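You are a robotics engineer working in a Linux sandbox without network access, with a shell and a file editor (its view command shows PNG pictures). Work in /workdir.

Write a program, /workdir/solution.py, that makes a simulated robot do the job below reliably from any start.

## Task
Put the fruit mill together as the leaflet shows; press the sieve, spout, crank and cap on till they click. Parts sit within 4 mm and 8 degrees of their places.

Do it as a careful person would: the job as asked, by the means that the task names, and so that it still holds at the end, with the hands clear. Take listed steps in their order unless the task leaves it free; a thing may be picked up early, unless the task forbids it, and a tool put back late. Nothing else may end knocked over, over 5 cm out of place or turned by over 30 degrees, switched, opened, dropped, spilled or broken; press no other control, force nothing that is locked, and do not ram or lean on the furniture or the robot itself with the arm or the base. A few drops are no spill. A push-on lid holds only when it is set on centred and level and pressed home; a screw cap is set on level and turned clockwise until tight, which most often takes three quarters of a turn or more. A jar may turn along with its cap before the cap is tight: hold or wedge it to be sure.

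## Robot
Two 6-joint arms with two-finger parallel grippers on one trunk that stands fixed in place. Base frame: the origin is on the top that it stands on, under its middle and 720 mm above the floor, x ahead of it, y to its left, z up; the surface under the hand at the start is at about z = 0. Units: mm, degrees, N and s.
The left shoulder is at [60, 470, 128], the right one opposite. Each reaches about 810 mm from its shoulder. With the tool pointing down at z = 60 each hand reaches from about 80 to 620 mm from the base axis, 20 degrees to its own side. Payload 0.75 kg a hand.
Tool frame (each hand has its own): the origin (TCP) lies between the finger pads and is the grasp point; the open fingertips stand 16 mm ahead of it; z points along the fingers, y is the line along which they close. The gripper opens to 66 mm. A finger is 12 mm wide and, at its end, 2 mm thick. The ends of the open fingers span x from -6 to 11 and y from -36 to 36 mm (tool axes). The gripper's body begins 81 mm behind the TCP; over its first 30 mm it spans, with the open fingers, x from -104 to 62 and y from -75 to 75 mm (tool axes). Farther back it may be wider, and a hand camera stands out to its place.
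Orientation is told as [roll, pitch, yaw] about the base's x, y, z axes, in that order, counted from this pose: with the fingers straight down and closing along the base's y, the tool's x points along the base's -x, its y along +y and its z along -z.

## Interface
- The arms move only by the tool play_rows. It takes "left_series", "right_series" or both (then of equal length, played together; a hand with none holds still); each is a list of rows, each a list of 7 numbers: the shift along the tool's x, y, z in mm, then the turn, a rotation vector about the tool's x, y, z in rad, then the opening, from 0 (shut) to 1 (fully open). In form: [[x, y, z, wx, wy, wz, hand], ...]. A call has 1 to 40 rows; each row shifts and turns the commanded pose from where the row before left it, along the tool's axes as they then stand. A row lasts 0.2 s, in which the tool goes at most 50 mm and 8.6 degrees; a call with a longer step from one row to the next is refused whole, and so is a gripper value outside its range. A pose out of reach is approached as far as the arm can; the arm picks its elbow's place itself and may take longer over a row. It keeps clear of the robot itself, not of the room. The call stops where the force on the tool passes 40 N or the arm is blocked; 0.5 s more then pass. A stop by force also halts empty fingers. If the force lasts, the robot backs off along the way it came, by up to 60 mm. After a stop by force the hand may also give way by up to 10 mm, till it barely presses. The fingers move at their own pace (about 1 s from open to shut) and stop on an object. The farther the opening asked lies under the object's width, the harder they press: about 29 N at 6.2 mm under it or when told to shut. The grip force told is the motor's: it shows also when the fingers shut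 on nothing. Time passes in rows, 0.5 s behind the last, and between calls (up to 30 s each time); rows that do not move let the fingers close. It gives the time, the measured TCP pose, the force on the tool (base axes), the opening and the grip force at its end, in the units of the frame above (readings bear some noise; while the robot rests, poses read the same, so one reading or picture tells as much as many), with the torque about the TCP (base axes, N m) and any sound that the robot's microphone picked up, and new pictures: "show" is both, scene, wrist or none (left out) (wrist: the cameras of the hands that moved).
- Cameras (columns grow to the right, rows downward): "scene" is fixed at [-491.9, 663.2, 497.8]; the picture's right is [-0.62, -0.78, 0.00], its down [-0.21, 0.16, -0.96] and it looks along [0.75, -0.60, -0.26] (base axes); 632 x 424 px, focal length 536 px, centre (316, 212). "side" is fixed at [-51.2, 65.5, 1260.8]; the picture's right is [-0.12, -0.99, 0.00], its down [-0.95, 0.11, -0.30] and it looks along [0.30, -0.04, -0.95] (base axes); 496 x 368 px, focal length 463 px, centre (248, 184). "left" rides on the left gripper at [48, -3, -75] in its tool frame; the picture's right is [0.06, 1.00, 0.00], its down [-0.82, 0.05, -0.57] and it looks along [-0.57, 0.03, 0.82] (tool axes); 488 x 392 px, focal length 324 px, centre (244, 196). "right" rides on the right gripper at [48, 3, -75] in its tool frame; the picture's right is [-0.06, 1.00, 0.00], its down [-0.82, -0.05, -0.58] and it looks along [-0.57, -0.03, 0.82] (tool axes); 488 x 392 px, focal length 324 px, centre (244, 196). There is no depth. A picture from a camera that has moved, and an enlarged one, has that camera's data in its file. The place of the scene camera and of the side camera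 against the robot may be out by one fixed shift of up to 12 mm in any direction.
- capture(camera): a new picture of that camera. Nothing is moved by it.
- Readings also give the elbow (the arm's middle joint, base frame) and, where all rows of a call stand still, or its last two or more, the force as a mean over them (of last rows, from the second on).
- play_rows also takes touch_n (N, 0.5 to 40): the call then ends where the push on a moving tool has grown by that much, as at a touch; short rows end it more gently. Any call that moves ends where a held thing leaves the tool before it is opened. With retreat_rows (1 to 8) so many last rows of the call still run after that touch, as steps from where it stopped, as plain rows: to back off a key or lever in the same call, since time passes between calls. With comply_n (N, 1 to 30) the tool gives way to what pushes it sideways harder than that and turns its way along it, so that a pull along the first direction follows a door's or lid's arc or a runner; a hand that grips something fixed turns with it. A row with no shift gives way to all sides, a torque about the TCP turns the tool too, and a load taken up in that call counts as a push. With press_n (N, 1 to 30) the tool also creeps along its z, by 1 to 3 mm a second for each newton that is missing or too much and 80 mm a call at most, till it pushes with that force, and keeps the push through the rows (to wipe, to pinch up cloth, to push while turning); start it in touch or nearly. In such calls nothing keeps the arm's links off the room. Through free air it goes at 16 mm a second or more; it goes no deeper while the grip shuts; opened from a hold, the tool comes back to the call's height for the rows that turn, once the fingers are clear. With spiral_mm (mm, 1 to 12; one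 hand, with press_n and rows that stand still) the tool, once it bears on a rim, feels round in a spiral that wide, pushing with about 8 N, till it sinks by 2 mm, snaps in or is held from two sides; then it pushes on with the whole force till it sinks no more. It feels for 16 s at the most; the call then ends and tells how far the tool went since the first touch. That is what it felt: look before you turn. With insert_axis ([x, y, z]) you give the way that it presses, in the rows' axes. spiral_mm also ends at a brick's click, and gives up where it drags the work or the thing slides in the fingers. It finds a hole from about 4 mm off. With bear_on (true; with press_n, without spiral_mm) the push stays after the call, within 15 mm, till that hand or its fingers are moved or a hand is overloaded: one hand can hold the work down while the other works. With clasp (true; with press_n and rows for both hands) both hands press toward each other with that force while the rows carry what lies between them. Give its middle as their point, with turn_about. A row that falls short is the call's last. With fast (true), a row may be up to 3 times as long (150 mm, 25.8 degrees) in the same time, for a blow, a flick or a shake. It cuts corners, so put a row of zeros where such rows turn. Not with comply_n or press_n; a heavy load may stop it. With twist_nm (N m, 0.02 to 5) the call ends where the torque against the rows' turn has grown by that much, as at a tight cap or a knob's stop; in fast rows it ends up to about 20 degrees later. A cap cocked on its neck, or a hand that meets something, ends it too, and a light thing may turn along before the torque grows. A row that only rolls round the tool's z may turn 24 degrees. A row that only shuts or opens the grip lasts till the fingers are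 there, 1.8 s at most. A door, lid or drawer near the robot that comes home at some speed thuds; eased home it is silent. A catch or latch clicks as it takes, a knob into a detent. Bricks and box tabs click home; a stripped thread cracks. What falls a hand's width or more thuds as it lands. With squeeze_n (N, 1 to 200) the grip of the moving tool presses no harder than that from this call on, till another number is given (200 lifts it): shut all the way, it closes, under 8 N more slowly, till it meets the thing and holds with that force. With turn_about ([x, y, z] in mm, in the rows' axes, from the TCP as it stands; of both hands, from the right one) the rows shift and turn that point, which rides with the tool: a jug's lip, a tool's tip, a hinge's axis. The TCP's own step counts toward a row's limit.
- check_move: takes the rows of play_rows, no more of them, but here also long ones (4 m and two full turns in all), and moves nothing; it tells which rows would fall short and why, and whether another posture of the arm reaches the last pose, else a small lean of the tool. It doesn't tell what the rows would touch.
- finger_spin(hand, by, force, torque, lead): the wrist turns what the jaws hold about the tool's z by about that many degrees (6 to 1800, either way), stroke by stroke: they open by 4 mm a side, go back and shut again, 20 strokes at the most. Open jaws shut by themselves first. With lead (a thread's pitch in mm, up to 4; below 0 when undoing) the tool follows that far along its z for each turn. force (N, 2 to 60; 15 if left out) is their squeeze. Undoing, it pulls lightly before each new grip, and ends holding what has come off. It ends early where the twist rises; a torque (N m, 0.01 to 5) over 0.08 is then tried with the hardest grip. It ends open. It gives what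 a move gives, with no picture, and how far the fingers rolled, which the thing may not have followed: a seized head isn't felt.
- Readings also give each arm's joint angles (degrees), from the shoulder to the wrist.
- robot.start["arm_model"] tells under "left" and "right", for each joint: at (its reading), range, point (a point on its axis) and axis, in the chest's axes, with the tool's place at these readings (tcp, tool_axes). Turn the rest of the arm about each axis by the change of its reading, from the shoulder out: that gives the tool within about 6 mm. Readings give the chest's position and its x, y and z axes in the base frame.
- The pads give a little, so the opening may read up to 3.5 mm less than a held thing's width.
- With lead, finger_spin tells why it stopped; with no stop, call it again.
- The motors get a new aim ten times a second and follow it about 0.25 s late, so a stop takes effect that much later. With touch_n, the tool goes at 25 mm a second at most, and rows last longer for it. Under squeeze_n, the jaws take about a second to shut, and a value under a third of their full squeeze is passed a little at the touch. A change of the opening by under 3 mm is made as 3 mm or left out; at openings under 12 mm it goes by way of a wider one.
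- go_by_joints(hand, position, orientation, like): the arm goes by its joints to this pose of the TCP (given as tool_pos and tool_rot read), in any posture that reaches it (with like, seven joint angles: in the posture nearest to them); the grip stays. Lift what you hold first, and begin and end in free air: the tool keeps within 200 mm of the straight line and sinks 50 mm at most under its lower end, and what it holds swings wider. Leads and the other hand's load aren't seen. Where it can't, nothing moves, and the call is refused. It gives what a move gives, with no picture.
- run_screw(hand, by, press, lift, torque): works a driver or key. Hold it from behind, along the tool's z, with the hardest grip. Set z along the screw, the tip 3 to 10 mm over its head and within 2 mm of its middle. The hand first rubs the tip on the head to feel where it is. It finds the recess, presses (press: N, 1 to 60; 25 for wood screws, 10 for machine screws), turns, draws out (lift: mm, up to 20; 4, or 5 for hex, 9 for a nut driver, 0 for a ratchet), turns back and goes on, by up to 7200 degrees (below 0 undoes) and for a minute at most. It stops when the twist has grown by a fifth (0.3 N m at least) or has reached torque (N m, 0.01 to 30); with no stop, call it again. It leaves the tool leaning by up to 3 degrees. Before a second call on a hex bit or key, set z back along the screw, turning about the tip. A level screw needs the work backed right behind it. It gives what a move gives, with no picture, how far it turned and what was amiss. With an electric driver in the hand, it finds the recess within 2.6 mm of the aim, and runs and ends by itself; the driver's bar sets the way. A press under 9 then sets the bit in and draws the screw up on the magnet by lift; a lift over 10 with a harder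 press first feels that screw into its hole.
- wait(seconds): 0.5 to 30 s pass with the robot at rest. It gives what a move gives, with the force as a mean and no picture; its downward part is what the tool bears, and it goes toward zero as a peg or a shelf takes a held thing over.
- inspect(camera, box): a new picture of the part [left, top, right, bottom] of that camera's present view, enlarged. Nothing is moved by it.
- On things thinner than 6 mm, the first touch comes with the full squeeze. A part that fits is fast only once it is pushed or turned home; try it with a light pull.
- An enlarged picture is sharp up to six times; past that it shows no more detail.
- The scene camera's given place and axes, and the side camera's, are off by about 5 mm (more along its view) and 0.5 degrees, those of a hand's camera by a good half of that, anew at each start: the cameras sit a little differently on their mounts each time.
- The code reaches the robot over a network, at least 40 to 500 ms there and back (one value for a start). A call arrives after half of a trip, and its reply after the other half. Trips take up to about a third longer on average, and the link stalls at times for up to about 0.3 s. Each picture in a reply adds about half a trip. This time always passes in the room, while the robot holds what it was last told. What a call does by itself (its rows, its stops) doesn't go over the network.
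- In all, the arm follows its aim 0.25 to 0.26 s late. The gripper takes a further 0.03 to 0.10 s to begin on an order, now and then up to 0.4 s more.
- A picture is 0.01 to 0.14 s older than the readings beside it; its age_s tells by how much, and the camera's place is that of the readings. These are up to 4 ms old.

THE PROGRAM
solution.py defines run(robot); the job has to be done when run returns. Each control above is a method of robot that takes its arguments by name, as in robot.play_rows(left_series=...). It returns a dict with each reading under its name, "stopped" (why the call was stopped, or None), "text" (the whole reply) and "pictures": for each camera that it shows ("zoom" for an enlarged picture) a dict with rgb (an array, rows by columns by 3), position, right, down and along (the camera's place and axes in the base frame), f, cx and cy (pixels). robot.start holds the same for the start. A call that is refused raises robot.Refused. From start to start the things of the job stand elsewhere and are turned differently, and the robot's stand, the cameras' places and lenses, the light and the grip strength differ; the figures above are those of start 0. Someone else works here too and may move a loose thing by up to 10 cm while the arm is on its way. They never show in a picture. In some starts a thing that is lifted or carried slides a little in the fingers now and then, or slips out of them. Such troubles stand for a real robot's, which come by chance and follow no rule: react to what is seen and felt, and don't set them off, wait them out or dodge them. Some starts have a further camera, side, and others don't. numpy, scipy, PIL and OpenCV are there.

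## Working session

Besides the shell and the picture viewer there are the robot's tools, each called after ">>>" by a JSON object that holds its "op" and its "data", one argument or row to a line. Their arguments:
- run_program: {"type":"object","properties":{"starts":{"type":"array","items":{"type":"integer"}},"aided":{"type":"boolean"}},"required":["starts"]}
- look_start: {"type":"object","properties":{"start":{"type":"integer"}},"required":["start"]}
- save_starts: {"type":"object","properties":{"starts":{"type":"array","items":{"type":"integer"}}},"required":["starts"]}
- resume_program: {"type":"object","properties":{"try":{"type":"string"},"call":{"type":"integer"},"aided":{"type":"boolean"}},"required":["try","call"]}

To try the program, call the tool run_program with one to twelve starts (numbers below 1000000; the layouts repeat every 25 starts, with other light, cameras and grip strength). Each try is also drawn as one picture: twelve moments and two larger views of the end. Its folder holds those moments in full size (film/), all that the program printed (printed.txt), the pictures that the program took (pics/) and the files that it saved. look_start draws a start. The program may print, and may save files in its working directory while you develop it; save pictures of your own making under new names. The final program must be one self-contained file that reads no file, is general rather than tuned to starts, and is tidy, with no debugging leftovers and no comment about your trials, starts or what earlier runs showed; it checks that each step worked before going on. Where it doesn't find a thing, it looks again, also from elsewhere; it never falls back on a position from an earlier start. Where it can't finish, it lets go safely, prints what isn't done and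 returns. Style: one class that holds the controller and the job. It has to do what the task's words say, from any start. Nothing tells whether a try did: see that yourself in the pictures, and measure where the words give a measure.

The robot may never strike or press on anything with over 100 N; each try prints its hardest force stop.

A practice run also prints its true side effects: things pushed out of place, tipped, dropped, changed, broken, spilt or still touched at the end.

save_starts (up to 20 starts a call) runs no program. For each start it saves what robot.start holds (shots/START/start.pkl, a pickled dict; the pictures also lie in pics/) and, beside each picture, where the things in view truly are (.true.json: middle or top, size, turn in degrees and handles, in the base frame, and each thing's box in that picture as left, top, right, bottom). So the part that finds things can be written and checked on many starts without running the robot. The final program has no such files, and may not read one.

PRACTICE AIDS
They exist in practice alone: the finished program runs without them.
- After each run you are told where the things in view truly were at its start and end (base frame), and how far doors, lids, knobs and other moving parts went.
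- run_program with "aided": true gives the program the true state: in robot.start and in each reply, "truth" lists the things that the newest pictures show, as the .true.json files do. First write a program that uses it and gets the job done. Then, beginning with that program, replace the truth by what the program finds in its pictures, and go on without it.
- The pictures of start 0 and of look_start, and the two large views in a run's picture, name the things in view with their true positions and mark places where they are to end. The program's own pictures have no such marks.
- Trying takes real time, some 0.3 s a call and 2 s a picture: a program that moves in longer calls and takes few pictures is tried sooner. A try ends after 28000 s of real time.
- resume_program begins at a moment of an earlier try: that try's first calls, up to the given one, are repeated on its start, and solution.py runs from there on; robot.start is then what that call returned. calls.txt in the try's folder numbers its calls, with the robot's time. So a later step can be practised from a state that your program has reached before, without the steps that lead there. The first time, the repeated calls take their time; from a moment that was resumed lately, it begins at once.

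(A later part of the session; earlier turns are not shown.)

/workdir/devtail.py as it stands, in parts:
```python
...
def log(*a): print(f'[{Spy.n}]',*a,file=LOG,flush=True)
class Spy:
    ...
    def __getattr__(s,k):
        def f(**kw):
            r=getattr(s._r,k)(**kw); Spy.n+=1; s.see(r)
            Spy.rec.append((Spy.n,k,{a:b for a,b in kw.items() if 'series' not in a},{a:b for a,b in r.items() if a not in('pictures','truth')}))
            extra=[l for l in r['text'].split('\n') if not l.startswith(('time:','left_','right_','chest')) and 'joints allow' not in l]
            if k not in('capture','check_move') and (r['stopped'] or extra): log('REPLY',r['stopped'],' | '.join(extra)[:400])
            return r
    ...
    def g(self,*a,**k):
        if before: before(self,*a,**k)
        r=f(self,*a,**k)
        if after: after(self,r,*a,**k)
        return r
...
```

>>> {"op": "run_program", "data": {
  "starts": [100,101,102,103]
}}

```text
start 100: the program ran to its end; ended at 319 s after 152 calls; force stops 0; side effects: none; picture: runs/037_start100/film.png
truly, at the start (base frame, mm): pulp bowl middle [463.0, -277.0, 24.0], turned 107.0 degrees; peel cup middle [222.0, -488.0, 26.0], turned -63.0 degrees; auger middle [173.0, -11.0, 40.0], turned -88.0 degrees; mill seal middle [332.0, 85.0, 40.0], turned -5.0 degrees; brass collar middle [324.0, 29.0, 40.0], turned -117.0 degrees; hopper middle [584.0, -547.0, 37.0], turned -8.0 degrees; pusher middle [186.0, -245.0, 49.0], turned 77.0 degrees; cone sieve middle [246.0, 49.0, 40.0], turned 96.0 degrees; peel spout middle [259.0, -51.0, 40.0], turned 96.0 degrees; crank middle [386.0, -38.0, 41.0], turned 8.0 degrees; crank cap middle [402.0, 49.0, 40.0], turned 101.0 degrees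; hopper holder middle [425.0, -505.0, 11.0], turned -90.0 degrees; leaflet middle [634.0, 502.0, 133.0], turned -90.0 degrees; press handle middle [415.0, 312.0, 17.0], turned -90.0 degrees; drain disc middle [330.0, 322.0, 13.0], turned -90.0 degrees; washer middle [245.0, 332.0, 19.0], turned -90.0 degrees
truly, at the end (base frame, mm): pulp bowl middle [354.0, -267.0, 32.0], turned 174.0 degrees; peel cup middle [222.0, -488.0, 26.0], turned -63.0 degrees; auger middle [173.0, -11.0, 40.0], turned -88.0 degrees; mill seal middle [332.0, 85.0, 40.0], turned -5.0 degrees; brass collar middle [324.0, 29.0, 40.0], turned -117.0 degrees; hopper middle [584.0, -547.0, 37.0], turned -8.0 degrees; pusher middle [186.0, -245.0, 49.0], turned 77.0 degrees; cone sieve middle [246.0, 49.0, 40.0], turned 96.0 degrees; peel spout middle [259.0, -51.0, 40.0], turned 96.0 degrees; crank middle [386.0, -38.0, 41.0], turned 8.0 degrees; crank cap middle [402.0, 49.0, 40.0], turned 101.0 degrees; washer middle [245.0, 332.0, 19.0], turned -90.0 degrees; hopper holder middle [425.0, -505.0, 11.0], turned -90.0 degrees; drain disc middle [330.0, 322.0, 13.0], turned -90.0 degrees; spindle middle [335.0, 207.0, 65.0], turned -90.0 degrees; press basket middle [295.0, 687.0, 38.0], turned -90.0 degrees
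[82] the right arm was stopped: None
[89] the right arm was stopped: None
[97] the right arm was stopped: None
[104] the right arm was stopped: None
[112] the right arm was stopped: None
[120] the right arm was stopped: None
[127] the right arm was stopped: None
[135] the right arm was stopped: None
[142] the right arm was stopped: None
[149] the right arm was stopped: None
Not done: cup, auger, seal, sieve, spout, collar, crank, cap, hopper, pusher
calls 152 real 188

start 101: the program ran to its end; ended at 490 s after 192 calls; force stops 0; side effects: none; picture: runs/037_start101/film.png
truly, at the start (base frame, mm): pulp bowl middle [266.0, -413.0, 24.0], turned 37.0 degrees; peel cup middle [225.0, -215.0, 26.0], turned 86.0 degrees; auger middle [168.0, 90.0, 40.0], turned -99.0 degrees; mill seal middle [343.0, 154.0, 40.0], turned -16.0 degrees; brass collar middle [324.0, 100.0, 40.0], turned -128.0 degrees; hopper middle [431.0, -201.0, 37.0], turned 151.0 degrees; pusher middle [176.0, -283.0, 49.0], turned -174.0 degrees; cone sieve middle [251.0, 135.0, 40.0], turned 85.0 degrees; peel spout middle [245.0, 35.0, 40.0], turned 84.0 degrees; crank middle [372.0, 22.0, 41.0], turned -4.0 degrees; crank cap middle [405.0, 104.0, 40.0], turned 90.0 degrees; drying rack middle [296.0, 81.0, 17.0], turned -94.0 degrees; spindle middle [335.0, 257.0, 65.0], turned -90.0 degrees; wing nut middle [250.0, 254.0, 19.0], turned -90.0 degrees; hopper holder middle [425.0, -455.0, 11.0], turned -90.0 degrees; wing nut middle [415.0, 254.0, 19.0], turned -90.0 degrees
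truly, at the end (base frame, mm): pulp bowl middle [354.0, -215.0, 32.0], turned -84.0 degrees; peel cup middle [355.0, -291.0, 34.0], turned 112.0 degrees; auger middle [355.0, -162.0, 104.0], turned -179.0 degrees; mill seal middle [343.0, 154.0, 41.0], turned 176.0 degrees; brass collar middle [324.0, 100.0, 40.0], turned 81.0 degrees; hopper middle [151.0, -126.0, 37.0], turned 15.0 degrees; pusher middle [176.0, -283.0, 49.0], turned -174.0 degrees; cone sieve middle [251.0, 135.0, 40.0], turned 86.0 degrees; peel spout middle [245.0, 35.0, 40.0], turned 86.0 degrees; crank middle [372.0, 22.0, 41.0], turned -4.0 degrees; crank cap middle [405.0, 104.0, 40.0], turned -94.0 degrees; washer middle [245.0, 382.0, 19.0], turned -90.0 degrees; spindle middle [335.0, 257.0, 65.0], turned -90.0 degrees; drain disc middle [330.0, 372.0, 13.0], turned -90.0 degrees; washer middle [245.0, 317.0, 19.0], turned -90.0 degrees; hopper holder middle [425.0, -455.0, 11.0], turned -90.0 degrees
[55] the hopper is not in the fingers
[124] the auger is not in the fingers
[182] the auger is not where it was seen
[190] there is no way to take the auger
[190] there is no way to take the auger
[190] there is no way to take the auger
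[190] there is no way to take the auger
[190] there is no way to take the auger
[190] there is no way to take the auger
[190] there is no way to take the auger
[190] there is no way to take the auger
Not done: auger, seal, sieve, spout, collar, crank, cap, hopper, pusher
calls 192 real 294

start 102: the program ran to its end; ended at 806 s after 361 calls; force stops 1, the hardest at 40 N; side effects: none; picture: runs/037_start102/film.png
truly, at the start (base frame, mm): pulp bowl middle [239.0, -186.0, 24.0], turned 175.0 degrees; peel cup middle [260.0, -396.0, 26.0], turned -135.0 degrees; auger middle [145.0, -4.0, 40.0], turned -85.0 degrees; mill seal middle [298.0, 101.0, 40.0], turned -2.0 degrees; brass collar middle [294.0, 44.0, 40.0], turned -113.0 degrees; hopper middle [524.0, -532.0, 37.0], turned 33.0 degrees; pusher middle [181.0, -358.0, 49.0], turned -162.0 degrees; cone sieve middle [214.0, 61.0, 40.0], turned 99.0 degrees; peel spout middle [233.0, -39.0, 40.0], turned 99.0 degrees; crank middle [359.0, -19.0, 41.0], turned 11.0 degrees; crank cap middle [371.0, 69.0, 40.0], turned 104.0 degrees; drain disc middle [330.0, 322.0, 13.0], turned -90.0 degrees; hopper holder middle [425.0, -505.0, 11.0], turned -90.0 degrees; spindle middle [335.0, 207.0, 65.0], turned -90.0 degrees; press handle middle [415.0, 312.0, 17.0], turned -90.0 degrees; press basket middle [295.0, 687.0, 38.0], turned -90.0 degrees
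truly, at the end (base frame, mm): pulp bowl middle [356.0, -265.0, 32.0], turned -124.0 degrees; peel cup middle [355.0, -341.0, 34.0], turned 174.0 degrees; auger middle [355.0, -205.0, 104.0], turned 180.0 degrees; mill seal middle [355.0, -217.0, 104.0], turned 97.0 degrees; brass collar middle [355.0, -144.0, 104.0], turned 180.0 degrees; hopper middle [524.0, -532.0, 37.0], turned 33.0 degrees; pusher middle [181.0, -358.0, 49.0], turned -162.0 degrees; cone sieve middle [355.0, -264.0, 105.0], turned 0.0 degrees; peel spout middle [355.0, -314.0, 105.0], turned 1.0 degrees; crank middle [357.0, -106.0, 72.0], turned -178.0 degrees; crank cap middle [370.0, 67.0, 40.0], turned -79.0 degrees; drain disc middle [330.0, 322.0, 13.0], turned -90.0 degrees; hopper holder middle [425.0, -505.0, 11.0], turned -90.0 degrees; spindle middle [335.0, 207.0, 65.0], turned -90.0 degrees; press handle middle [415.0, 312.0, 17.0], turned -90.0 degrees; washer middle [245.0, 267.0, 19.0], turned -90.0 degrees
[147] the seal is not where it was seen
[353] the crank is not where it was seen
[359] there is no way to take the crank
[359] there is no way to take the crank
[359] there is no way to take the crank
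[359] there is no way to take the crank
[359] there is no way to take the crank
[359] there is no way to take the crank
[359] there is no way to take the crank
[359] there is no way to take the crank
[359] there is no way to take the crank
Not done: crank, cap, hopper, pusher
calls 361 real 490

start 103: the program ran to its end; ended at 139 s after 43 calls; force stops 0; side effects: none; picture: runs/037_start103/film.png
truly, at the start (base frame, mm): pulp bowl middle [134.0, -261.0, 24.0], turned -14.0 degrees; peel cup middle [249.0, -198.0, 26.0], turned 95.0 degrees; auger middle [217.0, 22.0, 40.0], turned -94.0 degrees; mill seal middle [385.0, 101.0, 40.0], turned -11.0 degrees; brass collar middle [371.0, 46.0, 40.0], turned -122.0 degrees; hopper middle [414.0, -481.0, 45.0], turned -53.0 degrees; pusher middle [457.0, -374.0, 49.0], turned 165.0 degrees; cone sieve middle [295.0, 74.0, 40.0], turned 90.0 degrees; peel spout middle [298.0, -27.0, 40.0], turned 90.0 degrees; crank middle [426.0, -27.0, 41.0], turned 2.0 degrees; crank cap middle [451.0, 58.0, 40.0], turned 95.0 degrees; spindle middle [335.0, 207.0, 65.0], turned -90.0 degrees; drying rack middle [344.0, 25.0, 17.0], turned -88.0 degrees; wing nut middle [250.0, 204.0, 19.0], turned -90.0 degrees; wing nut middle [415.0, 204.0, 19.0], turned -90.0 degrees; washer middle [245.0, 267.0, 19.0], turned -90.0 degrees
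truly, at the end (base frame, mm): pulp bowl middle [134.0, -261.0, 24.0], turned -14.0 degrees; peel cup middle [249.0, -198.0, 26.0], turned 95.0 degrees; auger middle [217.0, 22.0, 40.0], turned -94.0 degrees; mill seal middle [385.0, 101.0, 40.0], turned -11.0 degrees; brass collar middle [371.0, 46.0, 40.0], turned -122.0 degrees; hopper middle [414.0, -481.0, 45.0], turned -53.0 degrees; pusher middle [457.0, -374.0, 49.0], turned 165.0 degrees; cone sieve middle [295.0, 74.0, 40.0], turned 90.0 degrees; peel spout middle [298.0, -27.0, 40.0], turned 90.0 degrees; crank middle [426.0, -27.0, 41.0], turned 2.0 degrees; crank cap middle [451.0, 58.0, 40.0], turned 95.0 degrees; washer middle [245.0, 332.0, 19.0], turned -90.0 degrees; hopper holder middle [416.0, -501.0, 11.0], turned -114.0 degrees; drain disc middle [330.0, 322.0, 13.0], turned -90.0 degrees; spindle middle [335.0, 207.0, 65.0], turned -90.0 degrees; press handle middle [415.0, 312.0, 17.0], turned -90.0 degrees
[40] there is no way to take the bowl
[40] there is no way to take the bowl
[40] there is no way to take the bowl
[40] there is no way to take the bowl
[40] there is no way to take the bowl
[40] there is no way to take the bowl
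[40] there is no way to take the bowl
[40] there is no way to take the bowl
[40] there is no way to take the bowl
[40] there is no way to take the bowl
Not done: bowl, cup, auger, seal, sieve, spout, collar, crank, cap, hopper, pusher
calls 43 real 112
```

```bash
cd /workdir; cat > lg.sh <<'E'
#!/bin/bash
# lg.sh RUN(e.g. 037_start100 or 036) [grep -v pattern] [from] [to] [width]
cat runs/$1*/log.txt | sed 's/array//g; s/-0\. / 0. /g; s/  */ /g; s/\[ /[/g; s/ \]/]/g; s/\. / /g; s/\.\]/]/g' | grep -v "${2:-XXXX}" | awk -v a=${3:-0} -v b=${4:-99999} '{n=substr($1,2,length($1)-2)+0; if (substr($1,1,1)!="[" || (n>=a && n<=b)) print}' | cut -c1-${5:-200}
E
./lg.sh 037_start100 "match\|tint" 0 84 330; echo; ./lg.sh 037_start101 "tint\|approach\|grip 66" 0 70; ./lg.sh 037_start103 "" 0 40 | grep SURVEY
```

```text
[40] checkpoint survey
[40] SURVEY mill [352 -179 0] [0 -1 -0] mill [352 -256 76] leaflet [619 -190 132] rack [307 -1 19] holder [422 -515 9] bowl [465 -287 22] cup [220 -494 26] hopper [580 -559 35] pusher [188 -249 50]
[40] bowl: right cost 1.4 g0.0 w3.2 d9.0 pick z[0 0 -1] x[-0.9 -0.3 0] put z[0 0 -1] x[0 -1 -0]
[41] grip 21.2 -> 21.1 0.0
[45] approach 1.0/0.9
[54] approach 1.1/0.3 0.9/-2.0 1.3/0.6 1.7/-1.5 0.9/0.8 1.5/2.8 0.9/-1.5 0.1/0.1
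[55] grip 0 -> 3.4 33.2
[58] PUT bowl final
[60] to go 18.4
[63] approach 0.7/2.0 1.9/-0.6 0.9/-0.5
[64] to go 12.4
[68] approach 1.3/1.0 1.2/-1.0 0.5/0.7 0.7/0.2
[70] to go 1.0
[70] engaged 4 at [0 0 1] rot [0.1 0.1 0.3] aim [0 -2.7 -6.9] F [-1 2 4] gap 3.1
[71] seated at [1.8 -0.1 -0.4] rot [-0.2 0.1 0.3] aim [-0.3 -0.5 -6] F [0 -1 4] gap 3.1
[72] grip 10.2 -> 10.0 0.1
[74] grip 66.0 -> 66.0 0.1
[75] SITS bowl True [0.6 1.5 0.2] False
[75] checkpoint bowl
[75] cup: right cost 1.7 g0.0 w49.8 d8.0 pick z[0 0 -1] x[-0.5 0.9 0] put z[0 0 -1] x[0 -1 0]
[76] grip 66.0 -> 66.0 0.1
[80] approach 0.5/-1.6 0.1/-0.4
[82] REPLY None right hand out of reach, approached as far as the arm can: row 3 (row 3: the arm would meet the robot's body; short by 3.0 mm and 0.0 degrees)
[82] TROUBLE the right arm was stopped: None
[82] checkpoint trouble82
[83] cup: right cost 1.8 g0.0 w49.8 d8.0 pick z[0 0 -1] x[-0.5 0.9 0] put z[0 0 -1] x[0 -1 0]
[84] grip 66.0 -> 66.0 0.0

[40] checkpoint survey
[40] SURVEY mill [359 -128 0] [0 -1 -0] mill [359 -206 76] leaflet [594 -141 133] rack [293 84 17] holder [428 -451 12] bowl [268 -411 24] cup [226 -213 26] hopper [432 -197 37] pusher [177 -281 49]
[40] hopper: right cost 4.5 g0.0 w3.6 d7.5 pick z[0 0 -1] x[1 0.2 0] put z[0 0 -1] x[-0.5 -0.9 0] STATION [150 -120 0] z[0 0 1]
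[41] grip 21.6 -> 21.7 0.1
[44] match hopper 0.49 230 [3.3 -7.3 0.7] [-0.2 0.1 0]
[46] match hopper 0.41 227 [-0.1 -0.1 0.4] [-0.2 0.4 0]
[49] grip 0 -> 1.4 27.3
[50] match hopper 0.41 172 [-1.4 -0.1 1.3] [0.1 0.3 -0.5]
[52] match hopper 0.35 171 [0.2 0.2 -2.5] [0.4 2.1 0.1]
[52] PUT hopper [150 -120 0]
[55] match hopper 0.31 169 [-0.2 0 -3.7] [-1.1 0.6 0]
[55] TROUBLE the hopper is not in the fingers
[55] checkpoint trouble55
[56] grip 15.6 -> 15.9 0.0
[56] FIND AGAIN hopper [149.84 -119.96 92.71]
[63] match hopper 0.43 1520 [-2.8 -1 -0.3] [0.1 -0.1 -2]
[63] match hopper 0.05 1153 [-2.5 -16.1 0.1] [0.2 0.1 0]
[63] match hopper 0.05 1132 [-2.8 11.2 0] [-0.2 0 0]
[63] match hopper 0.09 1428 [-0.7 0.5 4] [-1.3 0.3 -0.8]
[63] match hopper 0.08 1332 [-3.4 -2 2.5] [0 0 1.6]
[63] match hopper 0.08 1440 [3.9 3.3 -6.9] [-1 -0.6 -0.1]
[63] match hopper 0.08 1123 [-8.5 -0.4 -1.1] [2.4 2.1 -0.2]
[63] match hopper 0.04 724 [-15.4 5.7 -0.3] [-1 0 -0]
[63] match hopper 0.06 765 [-22.9 11.6 -1.2] [-0.6 -0.7 -1.8]
[63] FOUND hopper [155 -127 37] [0 0 1]
[63] bowl: right cost 1.3 g0.0 w3.2 d9.0 pick z[0 0 -1] x[0.9 0.5 0] put z[0 0 -1] x[0 -1 0]
[64] grip 21.2 -> 20.9 0.0
[66] match bowl 0.55 187 [0.2 -3.8 0.2] [-0.2 -0.1 0]
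[69] match bowl 0.49 121 [-0.1 0.1 0.4] [-0.1 0.2 0]
[40] SURVEY mill [350 -181 0] [-0.01 -1 0] mill [350 -258 76] leaflet [600 -213 133] rack [351 17 18] holder [363 -310 11] bowl [133 -264 24] cup [249 -204 27] hopper [407 -492 43] pusher [453 -386 50
```

```bash
cd /workdir; grep -h "tint" runs/037_start10[012]/log.txt | awk '{n=$3; v=$4; a[n]=a[n]" "v} END {for (k in a) print k, a[k]}' | cut -c1-250; ./lg.sh 037_start101 "approach\|grip 66\|0\.0[0-9] [0-9]" 113 126 150;  ./lg.sh 037_start101 "approach\|grip 66\|0\.0[0-9] [0-9]" 178 190 150; cat sm.py | head -20
```

```text
sieve  0.97 0.98 0.93 0.93 0.95 0.97 1.0 1.0
hopper  0.56 0.68 0.84 0.76 0.08
auger  0.69 0.23 0.1 0.7 0.27 0.16 0.13 0.27 0.26 0.34 0.19 0.14 0.17 0.34 0.41 0.14 0.55 0.42 0.25 0.23 0.23 0.26 0.25 0.32 0.18 0.65 0.61 0.4 0.16 0.16 0.33
spout  0.93 0.96 0.93 0.95 0.91 0.94 0.94 0.97 0.98
crank  1.0 1.0 1.0 1.0 1.0 1.0 1.0 1.0 0.05
cup  0.59 0.56 0.57 0.58 0.61 0.64 0.65 0.64 0.6 0.57 0.56 0.59 0.59 0.59 0.61 0.58 0.57 0.62 0.65 0.6 0.84 0.84 0.85 0.86 0.88 0.91 0.9 0.81 0.61 0.75 0.72 0.69 0.91 0.9 0.9 0.88
seal  0.86 0.79 0.97 0.97 0.96
bowl  0.97 0.96 0.98 0.95 0.99 0.99 0.98 0.98 0.98 0.98 0.95 0.97 1.0 1.0 1.0 0.97 0.97 0.97 0.98 0.99 1.0 1.0 1.0 0.98
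collar  0.49 0.38 0.4 0.44 0.47 0.43 0.41 0.6
[115] match mill 0.48 498 [-0.4 -0.7 0.4] [0.1 -0.1 -0.3]
[115] match cup 0.66 204 [-1 0.5 -0.4] [-0.5 0 0]
[115] tint cup 0.81
[115] SITS cup True [2.4 1.7 0.5] False
[115] checkpoint cup
[115] auger: right cost 6.3 g0.0 w29 d8.0 pick z[-0.3 0.5 -0.8] x[-0.2 -0.9 -0.5] put z[0 0.5 -0.9] x[0 -0.9 -0.5]
[116] grip 47 -> 46.5 0.2
[118] match rack 0.29 75 [8.4 -0.7 -0.1] [0 0 0.4]
[118] match auger 0.38 316 [0.3 -0.3 0.1] [-0.2 -0.6 -1.5]
[118] tint auger 0.69
[121] match rack 0.37 62 [0.9 -1 0.5] [0.3 0 -0.7]
[121] match auger 0.34 275 [0 0.4 0.2] [-0.4 -0.3 0.7]
[121] tint auger 0.23
[123] grip 0 -> 30.7 27.2
[124] match auger 0.31 210 [0 -0.6 -0.3] [-0.2 0 -0.6]
[124] tint auger 0.1
[124] TROUBLE the auger is not in the fingers
[124] checkpoint trouble124
[125] grip 41 -> 40.7 0.1
[126] FIND AGAIN auger [174.19 91.78 40.76]
[178] grip 47 -> 47.0 0.1
[180] match auger 0.34 133 [0.3 -1 0.7] [-0.5 0 0]
[180] tint auger 0.41
[182] match auger 0.29 131 [-0.1 0.1 0] [0 0.5 -0.1]
[182] tint auger 0.14
[182] TROUBLE the auger is not where it was seen
[182] checkpoint trouble182
[183] FIND AGAIN auger [359.33 -161.58 104.09]
[190] match rack 0.43 633 [-1.6 1.7 -0.8] [0.1 -0.2 0.7]
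[190] match auger 0.17 457 [3.8 8.1 1.1] [0.9 0 0.4]
[190] match auger 0.18 455 [5.8 -0.4 -0.2] [0.1 0 -0.3]
[190] match auger 0.13 453 [3.5 11.2 -0.7] [0.6 0 0.1]
[190] FOUND auger [530 -186 15] [0 1 -0.03]
[190] TROUBLE there is no way to take the auger
[190] checkpoint trouble190
[190] TROUBLE there is no way to take the auger
[190] checkpoint trouble190
[190] TROUBLE there is no way to take the auger
[190] checkpoint trouble190
[190] TROUBLE there is no way to take the auger
[190] checkpoint trouble190
[190] TROUBLE there is no way to take the auger
[190] checkpoint trouble190
[190] TROUBLE there is no way to take the auger
[190] checkpoint trouble190
[190] TROUBLE there is no way to take the auger
[190] checkpoint trouble190
[190] TROUBLE there is no way to take the auger
[190] checkpoint trouble190
import sys,glob
from PIL import Image,ImageDraw
# sm.py RUN cols width [crop l,t,r,b fractions] patterns...
run=glob.glob(f'/workdir/runs/{sys.argv[1]}_*' if '_' not in sys.argv[1] else f'/workdir/runs/{sys.argv[1]}')[0]; cols=int(sys.argv[2]); w=int(sys.argv[3]); a=sys.argv[4:]; c=(0,0,1,1)
if ',' in a[0]: c=eval(a[0]); a=a[1:]
fs=[f for p in a for f in sorted(glob.glob(run+'/'+p))]; ims=[]
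for f in fs:
    i=Image.open(f).convert('RGB')
    if '/o_' in f or '/pics/' in f and ('left' in f or 'right' in f): i=i.rotate(180)
    i=i.crop((c[0]*i.width,c[1]*i.height,c[2]*i.width,c[3]*i.height)); i=i.resize((w,round(w*i.height/i.width)),Image.LANCZOS); ImageDraw.Draw(i).text((2,2),f.split('/')[-1][:-4],fill=(0,255,0)); ims.append(i)
h=max(i.height for i in ims); W=Image.new('RGB',(w*min(cols,len(ims)),h*((len(ims)+cols-1)//cols)))
for k,i in enumerate(ims): W.paste(i,(k%cols*w,k//cols*h))
W.save('/workdir/pics/m.png'); print(W.size)
```

```bash
cd /workdir; ./lg.sh 037_start102 "approach\|grip 66\|0\.0[0-9] [0-9]\|checkpoint" 132 160 170; echo ...; ./lg.sh 037_start102 "approach\|grip 66\|0\.0[0-9] [0-9]\|checkpoint\|tint\|no way" 325 359 200 | grep -v "match crank 0\.[012]"; python3 sm.py 037_start102 3 420 "o_0147_seal*" "o_0353_crank*" "o_0353_mill*"
```

```text
[132] REPLY None stops so far: 1, the hardest at 40 N
[133] REPLY None stops so far: 1, the hardest at 40 N
[134] match auger 0.29 175 [0.3 0.6 -0.3] [0.2 0.2 -0.2]
[134] tint auger 0.4
[135] REPLY None stops so far: 1, the hardest at 40 N
[136] REPLY None stops so far: 1, the hardest at 40 N
[137] REPLY None stops so far: 1, the hardest at 40 N
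[137] grip 0 -> 30.2 33.0
[138] match auger 0.27 148 [0 -0.9 -0.5] [0.2 0 0.6]
[138] tint auger 0.16
[139] match auger 0.29 148 [0 -0.3 0.1] [0.1 0 0]
[139] tint auger 0.16
[139] match mill 0.33 361 [1.5 -0.7 1.2] [0.3 0 0]
[139] to go 32.4
[140] REPLY None stops so far: 1, the hardest at 40 N
[140] seated at [-0.4 -1.1 -1.8] rot [-0.1 -0.2 0.3] aim [-10.6 1 1.6] F [5 -5 -1] gap 30.2
[141] REPLY None stops so far: 1, the hardest at 40 N
[141] grip 36.0 -> 36.2 0.1
[142] REPLY None stops so far: 1, the hardest at 40 N
[143] REPLY None stops so far: 1, the hardest at 40 N
[144] match mill 0.38 609 [1.5 0.6 1] [-0.1 0.1 0]
[144] match auger 0.29 111 [0.4 1.2 -0.2] [-1.2 -0.4 -0.3]
[144] tint auger 0.33
[144] SITS auger True [-0.4 1.4 1.4] False
[144] seal: right cost 5.8 g0.0 w55.6 d4.0 pick z[-0.1 0.5 -0.9] x[0.2 -0.8 -0.5] put z[0 0.5 -0.9] x[0 -0.9 -0.5]
[145] REPLY None stops so far: 1, the hardest at 40 N
[146] REPLY None stops so far: 1, the hardest at 40 N
[147] match rack 0.26 92 [6.8 -7 -0.6] [0 0 -1]
[147] TROUBLE the seal is not where it was seen
[148] REPLY None stops so far: 1, the hardest at 40 N
[148] FIND AGAIN seal [291.29 106.48 40.48]
[149] REPLY None stops so far: 1, the hardest at 40 N
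[150] REPLY None stops so far: 1, the hardest at 40 N
[152] REPLY None stops so far: 1, the hardest at 40 N
[154] REPLY None stops so far: 1, the hardest at 40 N
[155] REPLY None stops so far: 1, the hardest at 40 N
[156] match rack 0.29 872 [-0.7 4.4 0.6] [-2.1 -1.5 -1]
[156] match rack 0.11 875 [-1.5 -0.7 2.8] [1.7 0 -0.6]
[156] match seal 0.35 343 [-0.5 -3.5 4.2] [0.6 0 -2.6]
[156] FOUND seal [299 111 40] [0.18 -0.98 0.04]
[156] seal: right cost 5.7 g0.0 w55.6 d4.0 pick z[-0.1 0.5 -0.9] x[0.2 -0.9 -0.5] put z[0 0.5 -0.9] x[0 -0.9 -0.5]
[157] REPLY None stops so far: 1, the hardest at 40 N
[158] REPLY None stops so far: 1, the hardest at 40 N
[159] REPLY None stops so far: 1, the hardest at 40 N
[160] match rack 0.41 85 [3 -1.3 0.9] [0.1 0 -0.5]
[160] match seal 0.48 222 [1.7 -2.2 0.6] [1.2 0.2 0.6]
[160] tint seal 0.86
...
[325] match crank 0.52 114 [-0.3 0 1.1] [-0.6 4.3 -0.1]
[325] PUT crank final
[326] REPLY None stops so far: 1, the hardest at 40 N
[327] match crank 0.49 105 [0.6 0 -0.9] [0.2 -3.4 0.1]
[327] match mill 0.51 151 [0.6 2 0.8] [0 0 0.1]
[327] match auger 0.0 0 [0 0 0] [0 0 0]
[327] to go 49.5
[328] REPLY None stops so far: 1, the hardest at 40 N
[329] REPLY None stops so far: 1, the hardest at 40 N
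[330] match crank 0.43 90 [0 0.1 0.3] [-0.2 -0.3 0]
[330] match mill 0.44 155 [0.6 0.8 -0.9] [0.1 0 0.1]
[330] match auger 0.16 38 [0.1 0 0] [0 0 -0.1]
[330] to go 38.0
[331] REPLY None stops so far: 1, the hardest at 40 N
[332] REPLY None stops so far: 1, the hardest at 40 N
[333] REPLY None stops so far: 1, the hardest at 40 N
[334] match crank 0.4 108 [0 0.1 0] [-0.1 0 0.5]
[334] match mill 0.55 132 [0.3 0.7 -1.2] [0.1 0 0]
[334] match auger 0.0 0 [0 0 0] [0 0 0]
[334] to go 25.3
[335] REPLY None stops so far: 1, the hardest at 40 N
[336] REPLY None stops so far: 1, the hardest at 40 N
[337] REPLY None stops so far: 1, the hardest at 40 N
[338] match crank 0.43 118 [-0.3 0 1.6] [0.4 2.5 -0.1]
[338] match mill 0.54 134 [0.7 1 -0.8] [0.1 0 0]
[338] match auger 0.0 0 [0 0 0] [0 0 0]
[338] to go 21.7
[338] engaged 26.3 at [-21.7 0 0] rot [-2.5 0.5 0.7] aim [-5.1 2.1 13.6] F [-10 4 -0] gap 4.8
[339] REPLY None stops so far: 1, the hardest at 40 N
[340] REPLY None stops so far: 1, the hardest at 40 N
[341] REPLY None stops so far: 1, the hardest at 40 N
[342] REPLY None stops so far: 1, the hardest at 40 N
[343] REPLY None stops so far: 1, the hardest at 40 N
[344] REPLY None stops so far: 1, the hardest at 40 N
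[345] REPLY None stops so far: 1, the hardest at 40 N
[346] REPLY None stops so far: 1, the hardest at 40 N
[347] REPLY None stops so far: 1, the hardest at 40 N
[348] REPLY None heard: snap | stops so far: 1, the hardest at 40 N
[349] REPLY None stops so far: 1, the hardest at 40 N
[349] press 10 7 8 10 12 10 15 14 17 19! -4 side [4.33 -0.8] drag 13
[349] after at [-0.1 0.1 1.4] rot [-0.1 -0.1 0.9] aim [-8.1 3.1 9.5] F [4 -3 -5] gap 4.8
[349] seated at [0 -0.4 1.4] rot [2.5 -0.4 0.5] aim [-8.1 3.1 9.5] F [4 -3 -5] gap 4.8
[350] REPLY None stops so far: 1, the hardest at 40 N
[350] grip 13.0 -> 12.8 0.1
[351] REPLY None stops so far: 1, the hardest at 40 N
[352] REPLY None stops so far: 1, the hardest at 40 N
[353] match mill 0.47 320 [0.9 1.6 1.2] [0 0 -0.2]
[353] match crank 0.45 59 [-0.6 0.1 -0.4] [-1.5 2.6 -0.9]
[353] match crank 0.48 32 [0.2 0.9 0.1] [-0.4 1.3 -0.7]
[353] match crank 0.48 32 [0.5 0.9 0.1] [-0.2 1.3 -0.6]
[353] TROUBLE the crank is not where it was seen
[353] FIND AGAIN crank [351.45 -99.72 74.42]
[354] REPLY None stops so far: 1, the hardest at 40 N
[356] REPLY None stops so far: 1, the hardest at 40 N
[358] REPLY None stops so far: 1, the hardest at 40 N
[359] match rack 0.37 1400 [1.3 -0.7 -2.3] [1.3 0.5 -0.1]
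[359] match rack 0.13 700 [-0.3 1.1 0.7] [-0.3 0.8 0.4]
[359] FOUND crank [301 -61 2] [0.21 -0.98 -0.03]
(1260, 337)
```

View /workdir/pics/m.png

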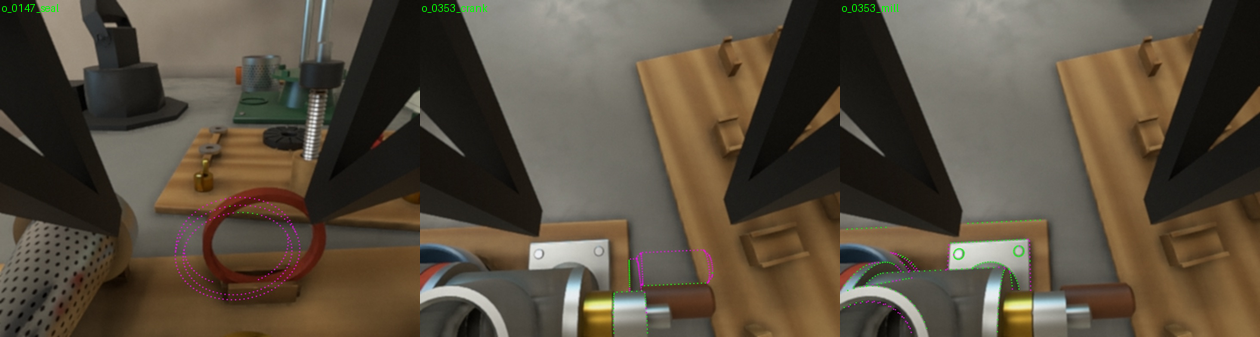

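```bash
cd /workdir; sed -i "s/and 'joints allow' not in l\]/and 'joints allow' not in l and 'stops so far' not in l]/" devtail.py; ./lg.sh 037_start102 "grip 66\|0\.0[0-9] [0-9]\|checkpoint\|tint\|None stops so\|match" 98 133 260; echo; ./lg.sh 037_start102 "grip 66\|checkpoint\|tint\|None stops so\|match\|approach\|to go" 160 324 150; echo; ./lg.sh 037_start101 "grip 66\|checkpoint\|tint\|None stops so\|match" 146 178 150
```

```text
[98] approach 0.5/0.5
[102] approach 0.9/0.2 1.8/0.2 0.8/0.1
[103] grip 0 -> 31.0 33.2
[106] PUT auger final
[108] to go 139.0
[110] approach 3.1/-1.3 0.4/-0.0
[111] to go 126.7
[115] approach 1.3/-0.1 0.6/0.6 0.9/1.4 0.4/-0.2
[117] to go 109.9
[117] engaged 118.7 at [109.9 0 0] rot [0.1 0.5 0.3] aim [2.1 0.7 -0.3] F [1 1 -1] gap 31.0
[118] approach 0.2/0.3
[120] to go 63.7
[120] engaged 69.5 at [63.7 0 0] rot [0.1 -1.8 0.1] aim [-0.1 2.9 -1.8] F [3 -5 -2] gap 31.0
[121] approach 0.4/-0.2
[123] to go 41.8
[123] engaged 49.2 at [41.8 0 0] rot [0.4 0.8 0.6] aim [0.7 2.3 -3] F [2 -5 1] gap 31.0
[124] REPLY stopped in row 5 (right hand): the force on the tool passed its limit at 40 N (the readings are from after the stop); the commanded pose is now the measured one stops so far: 1, the hardest at 40 N | stopped in row 5 (right hand): the force on the 
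[124] seated at [32.4 -3.8 -2.4] rot [0 -0.3 2.1] aim [0 0 0] F [-8 3 3] gap 30.8
[125] grip 36.0 -> 35.8 0.0
[128] SITS auger False [34.6 1.2 0.6] False
[128] auger: right cost 3.0 g0.0 w29 d8.0 pick z[0 0.5 -0.9] x[0 -0.9 -0.5] put z[0 0.5 -0.9] x[0 -0.9 -0.5]
[129] grip 47 -> 46.8 0.0
[133] approach 2.2/-0.2 0.4/-0.1

[178] grip 0 -> 29.8 1.2
[181] PUT seal final
[189] engaged 17.1 at [11.5 0 0] rot [0.1 -0.4 0.8] aim [-9.7 1.7 3.2] F [4 -6 -1] gap 53.8
[190] seated at [0.6 -0.3 -0.8] rot [0.3 0.3 -0.3] aim [-15.2 2 3.4] F [11 -9 3] gap 54.0
[191] grip 62.6 -> 63.0 0.0
[194] SITS seal True [2.5 1.5 1] False
[194] sieve: right cost 4.5 g0.0 w39.8 d8.0 pick z[-0.2 0.4 -0.9] x[0.1 -0.9 -0.5] put z[0 0.5 -0.9] x[0 -0.9 -0.5]
[195] grip 57.8 -> 58.0 0.0
[212] grip 0 -> 38.2 33.2
[215] PUT sieve final
[226] engaged 10.8 at [2.6 0 0] rot [-0.1 -0.7 0.2] aim [-9.6 3.5 2.8] F [4 -7 -1] gap 38.2
[235] REPLY None heard: snap | stops so far: 1, the hardest at 40 N
[236] press -3 4 5 4 12 15 17 21 22! 2 side [-5.52 -0.6] drag 6
[236] after at [-3.2 0.1 -0.5] rot [0.1 -0.1 0] aim [-10.5 1.3 5.4] F [2 2 -1] gap 38.2
[236] seated at [-3.3 -0.3 -1.2] rot [0.1 0.4 0] aim [-10.5 1.3 5.4] F [2 2 -1] gap 38.2
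[237] grip 46.8 -> 47.2 0.0
[240] SITS sieve True [-0.3 0.4 0.3] True
[240] spout: right cost 2.9 g0.0 w31.2 d6.0 pick z[-0.1 0.5 -0.9] x[0.2 -0.9 -0.5] put z[0 0.5 -0.9] x[0 -0.9 -0.5]
[241] grip 49.2 -> 49.0 0.1
[248] grip 0 -> 30.0 32.9
[251] PUT spout final
[261] engaged 12.4 at [5.8 0 0] rot [0 0.2 0.2] aim [-8.7 3.7 0.5] F [4 -8 1] gap 30.0
[269] REPLY None heard: snap | stops so far: 1, the hardest at 40 N
[270] press 4 3 7 7 9 12 15 20! 1 side [-4.63 6.5] drag 4
[270] after at [2.4 -1 0.3] rot [-0.2 0 -0.1] aim [-8.2 2.3 2.9] F [1 4 3] gap 30.0
[270] seated at [2.6 -0.8 0.4] rot [-0.2 -0.6 -0.1] aim [-8.2 2.3 2.9] F [1 4 3] gap 30.0
[271] grip 38.2 -> 38.0 0.0
[274] SITS spout True [0.6 1.2 0.8] True
[274] collar: left cost 10.4 g1.8 w23.4 d1.5 pick z[0.1 -0.5 -0.8] x[-0.2 0.8 -0.5] put z[0.3 -0.5 -0.8] x[0.2 0.9 -0.5]
[275] grip 41.4 -> 41.0 0.1
[285] grip 0 -> 22.2 33.3
[288] PUT collar final
[295] engaged 38.5 at [-31.8 0 0] rot [-0.1 -0.1 0] aim [1.4 -2.8 6.5] F [-11 -5 -2] gap 22.2
[296] seated at [-1.6 1.1 -0.8] rot [-0.2 0.5 -0.1] aim [4.3 -2.8 7.8] F [-25 -10 -2] gap 22.2
[297] grip 30.4 -> 30.5 0.5
[300] SITS collar True [0.6 0.9 0.7] False
[300] crank: right cost 7.3 g0.0 w6 d5.0 pick z[0 0 -1] x[1 0.2 0] put z[0.3 0 -1] x[1 0 0.3]
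[301] grip 24 -> 24.0 0.0
[322] grip 0 -> 4.8 33.0

[147] PUT auger final
[149] to go 139.8
[150] approach 0.9/-0.5
[151] to go 126.0
[154] approach 0.9/1.6 1.3/-0.7 0.4/-0.5
[156] to go 111.8
[156] engaged 118.7 at [111.8 0 0] rot [0.2 -0.5 0.3] aim [-2.2 5.5 -1.9] F [3 -7 -1] gap 30.5
[159] approach 0.7/-0.5 1.4/0.1 0.7/0.3
[161] to go 71.6
[164] approach 1.0/-0.2 0.9/-0.5 0.8/0.2
[166] to go 65.9
[166] engaged 69.5 at [65.9 0 0] rot [-0.2 -0.6 -0.3] aim [-4 4.3 -0.9] F [4 -5 -1] gap 30.5
[170] approach 1.8/0.1 1.3/-0.5 1.2/0.5 1.5/0.8
[172] to go 45.3
[172] engaged 49.2 at [45.3 0 0] rot [0.3 -0.8 -0.4] aim [-5.3 2.2 -3.1] F [5 -4 -1] gap 30.4
[173] seated at [1.3 0.7 0.7] rot [0.1 1.1 0.2] aim [-6.7 -0.2 -2.8] F [6 -4 0] gap 30.4
[174] grip 36.0 -> 36.4 0.1
[177] SITS auger False [5.5 1.6 0.6] False
[177] auger: right cost 3.0 g0.0 w29 d8.0 pick z[0 0.5 -0.9] x[0 -0.9 -0.5] put z[0 0.5 -0.9] x[0 -0.9 -0.5]
[178] grip 47 -> 47.0 0.1
```

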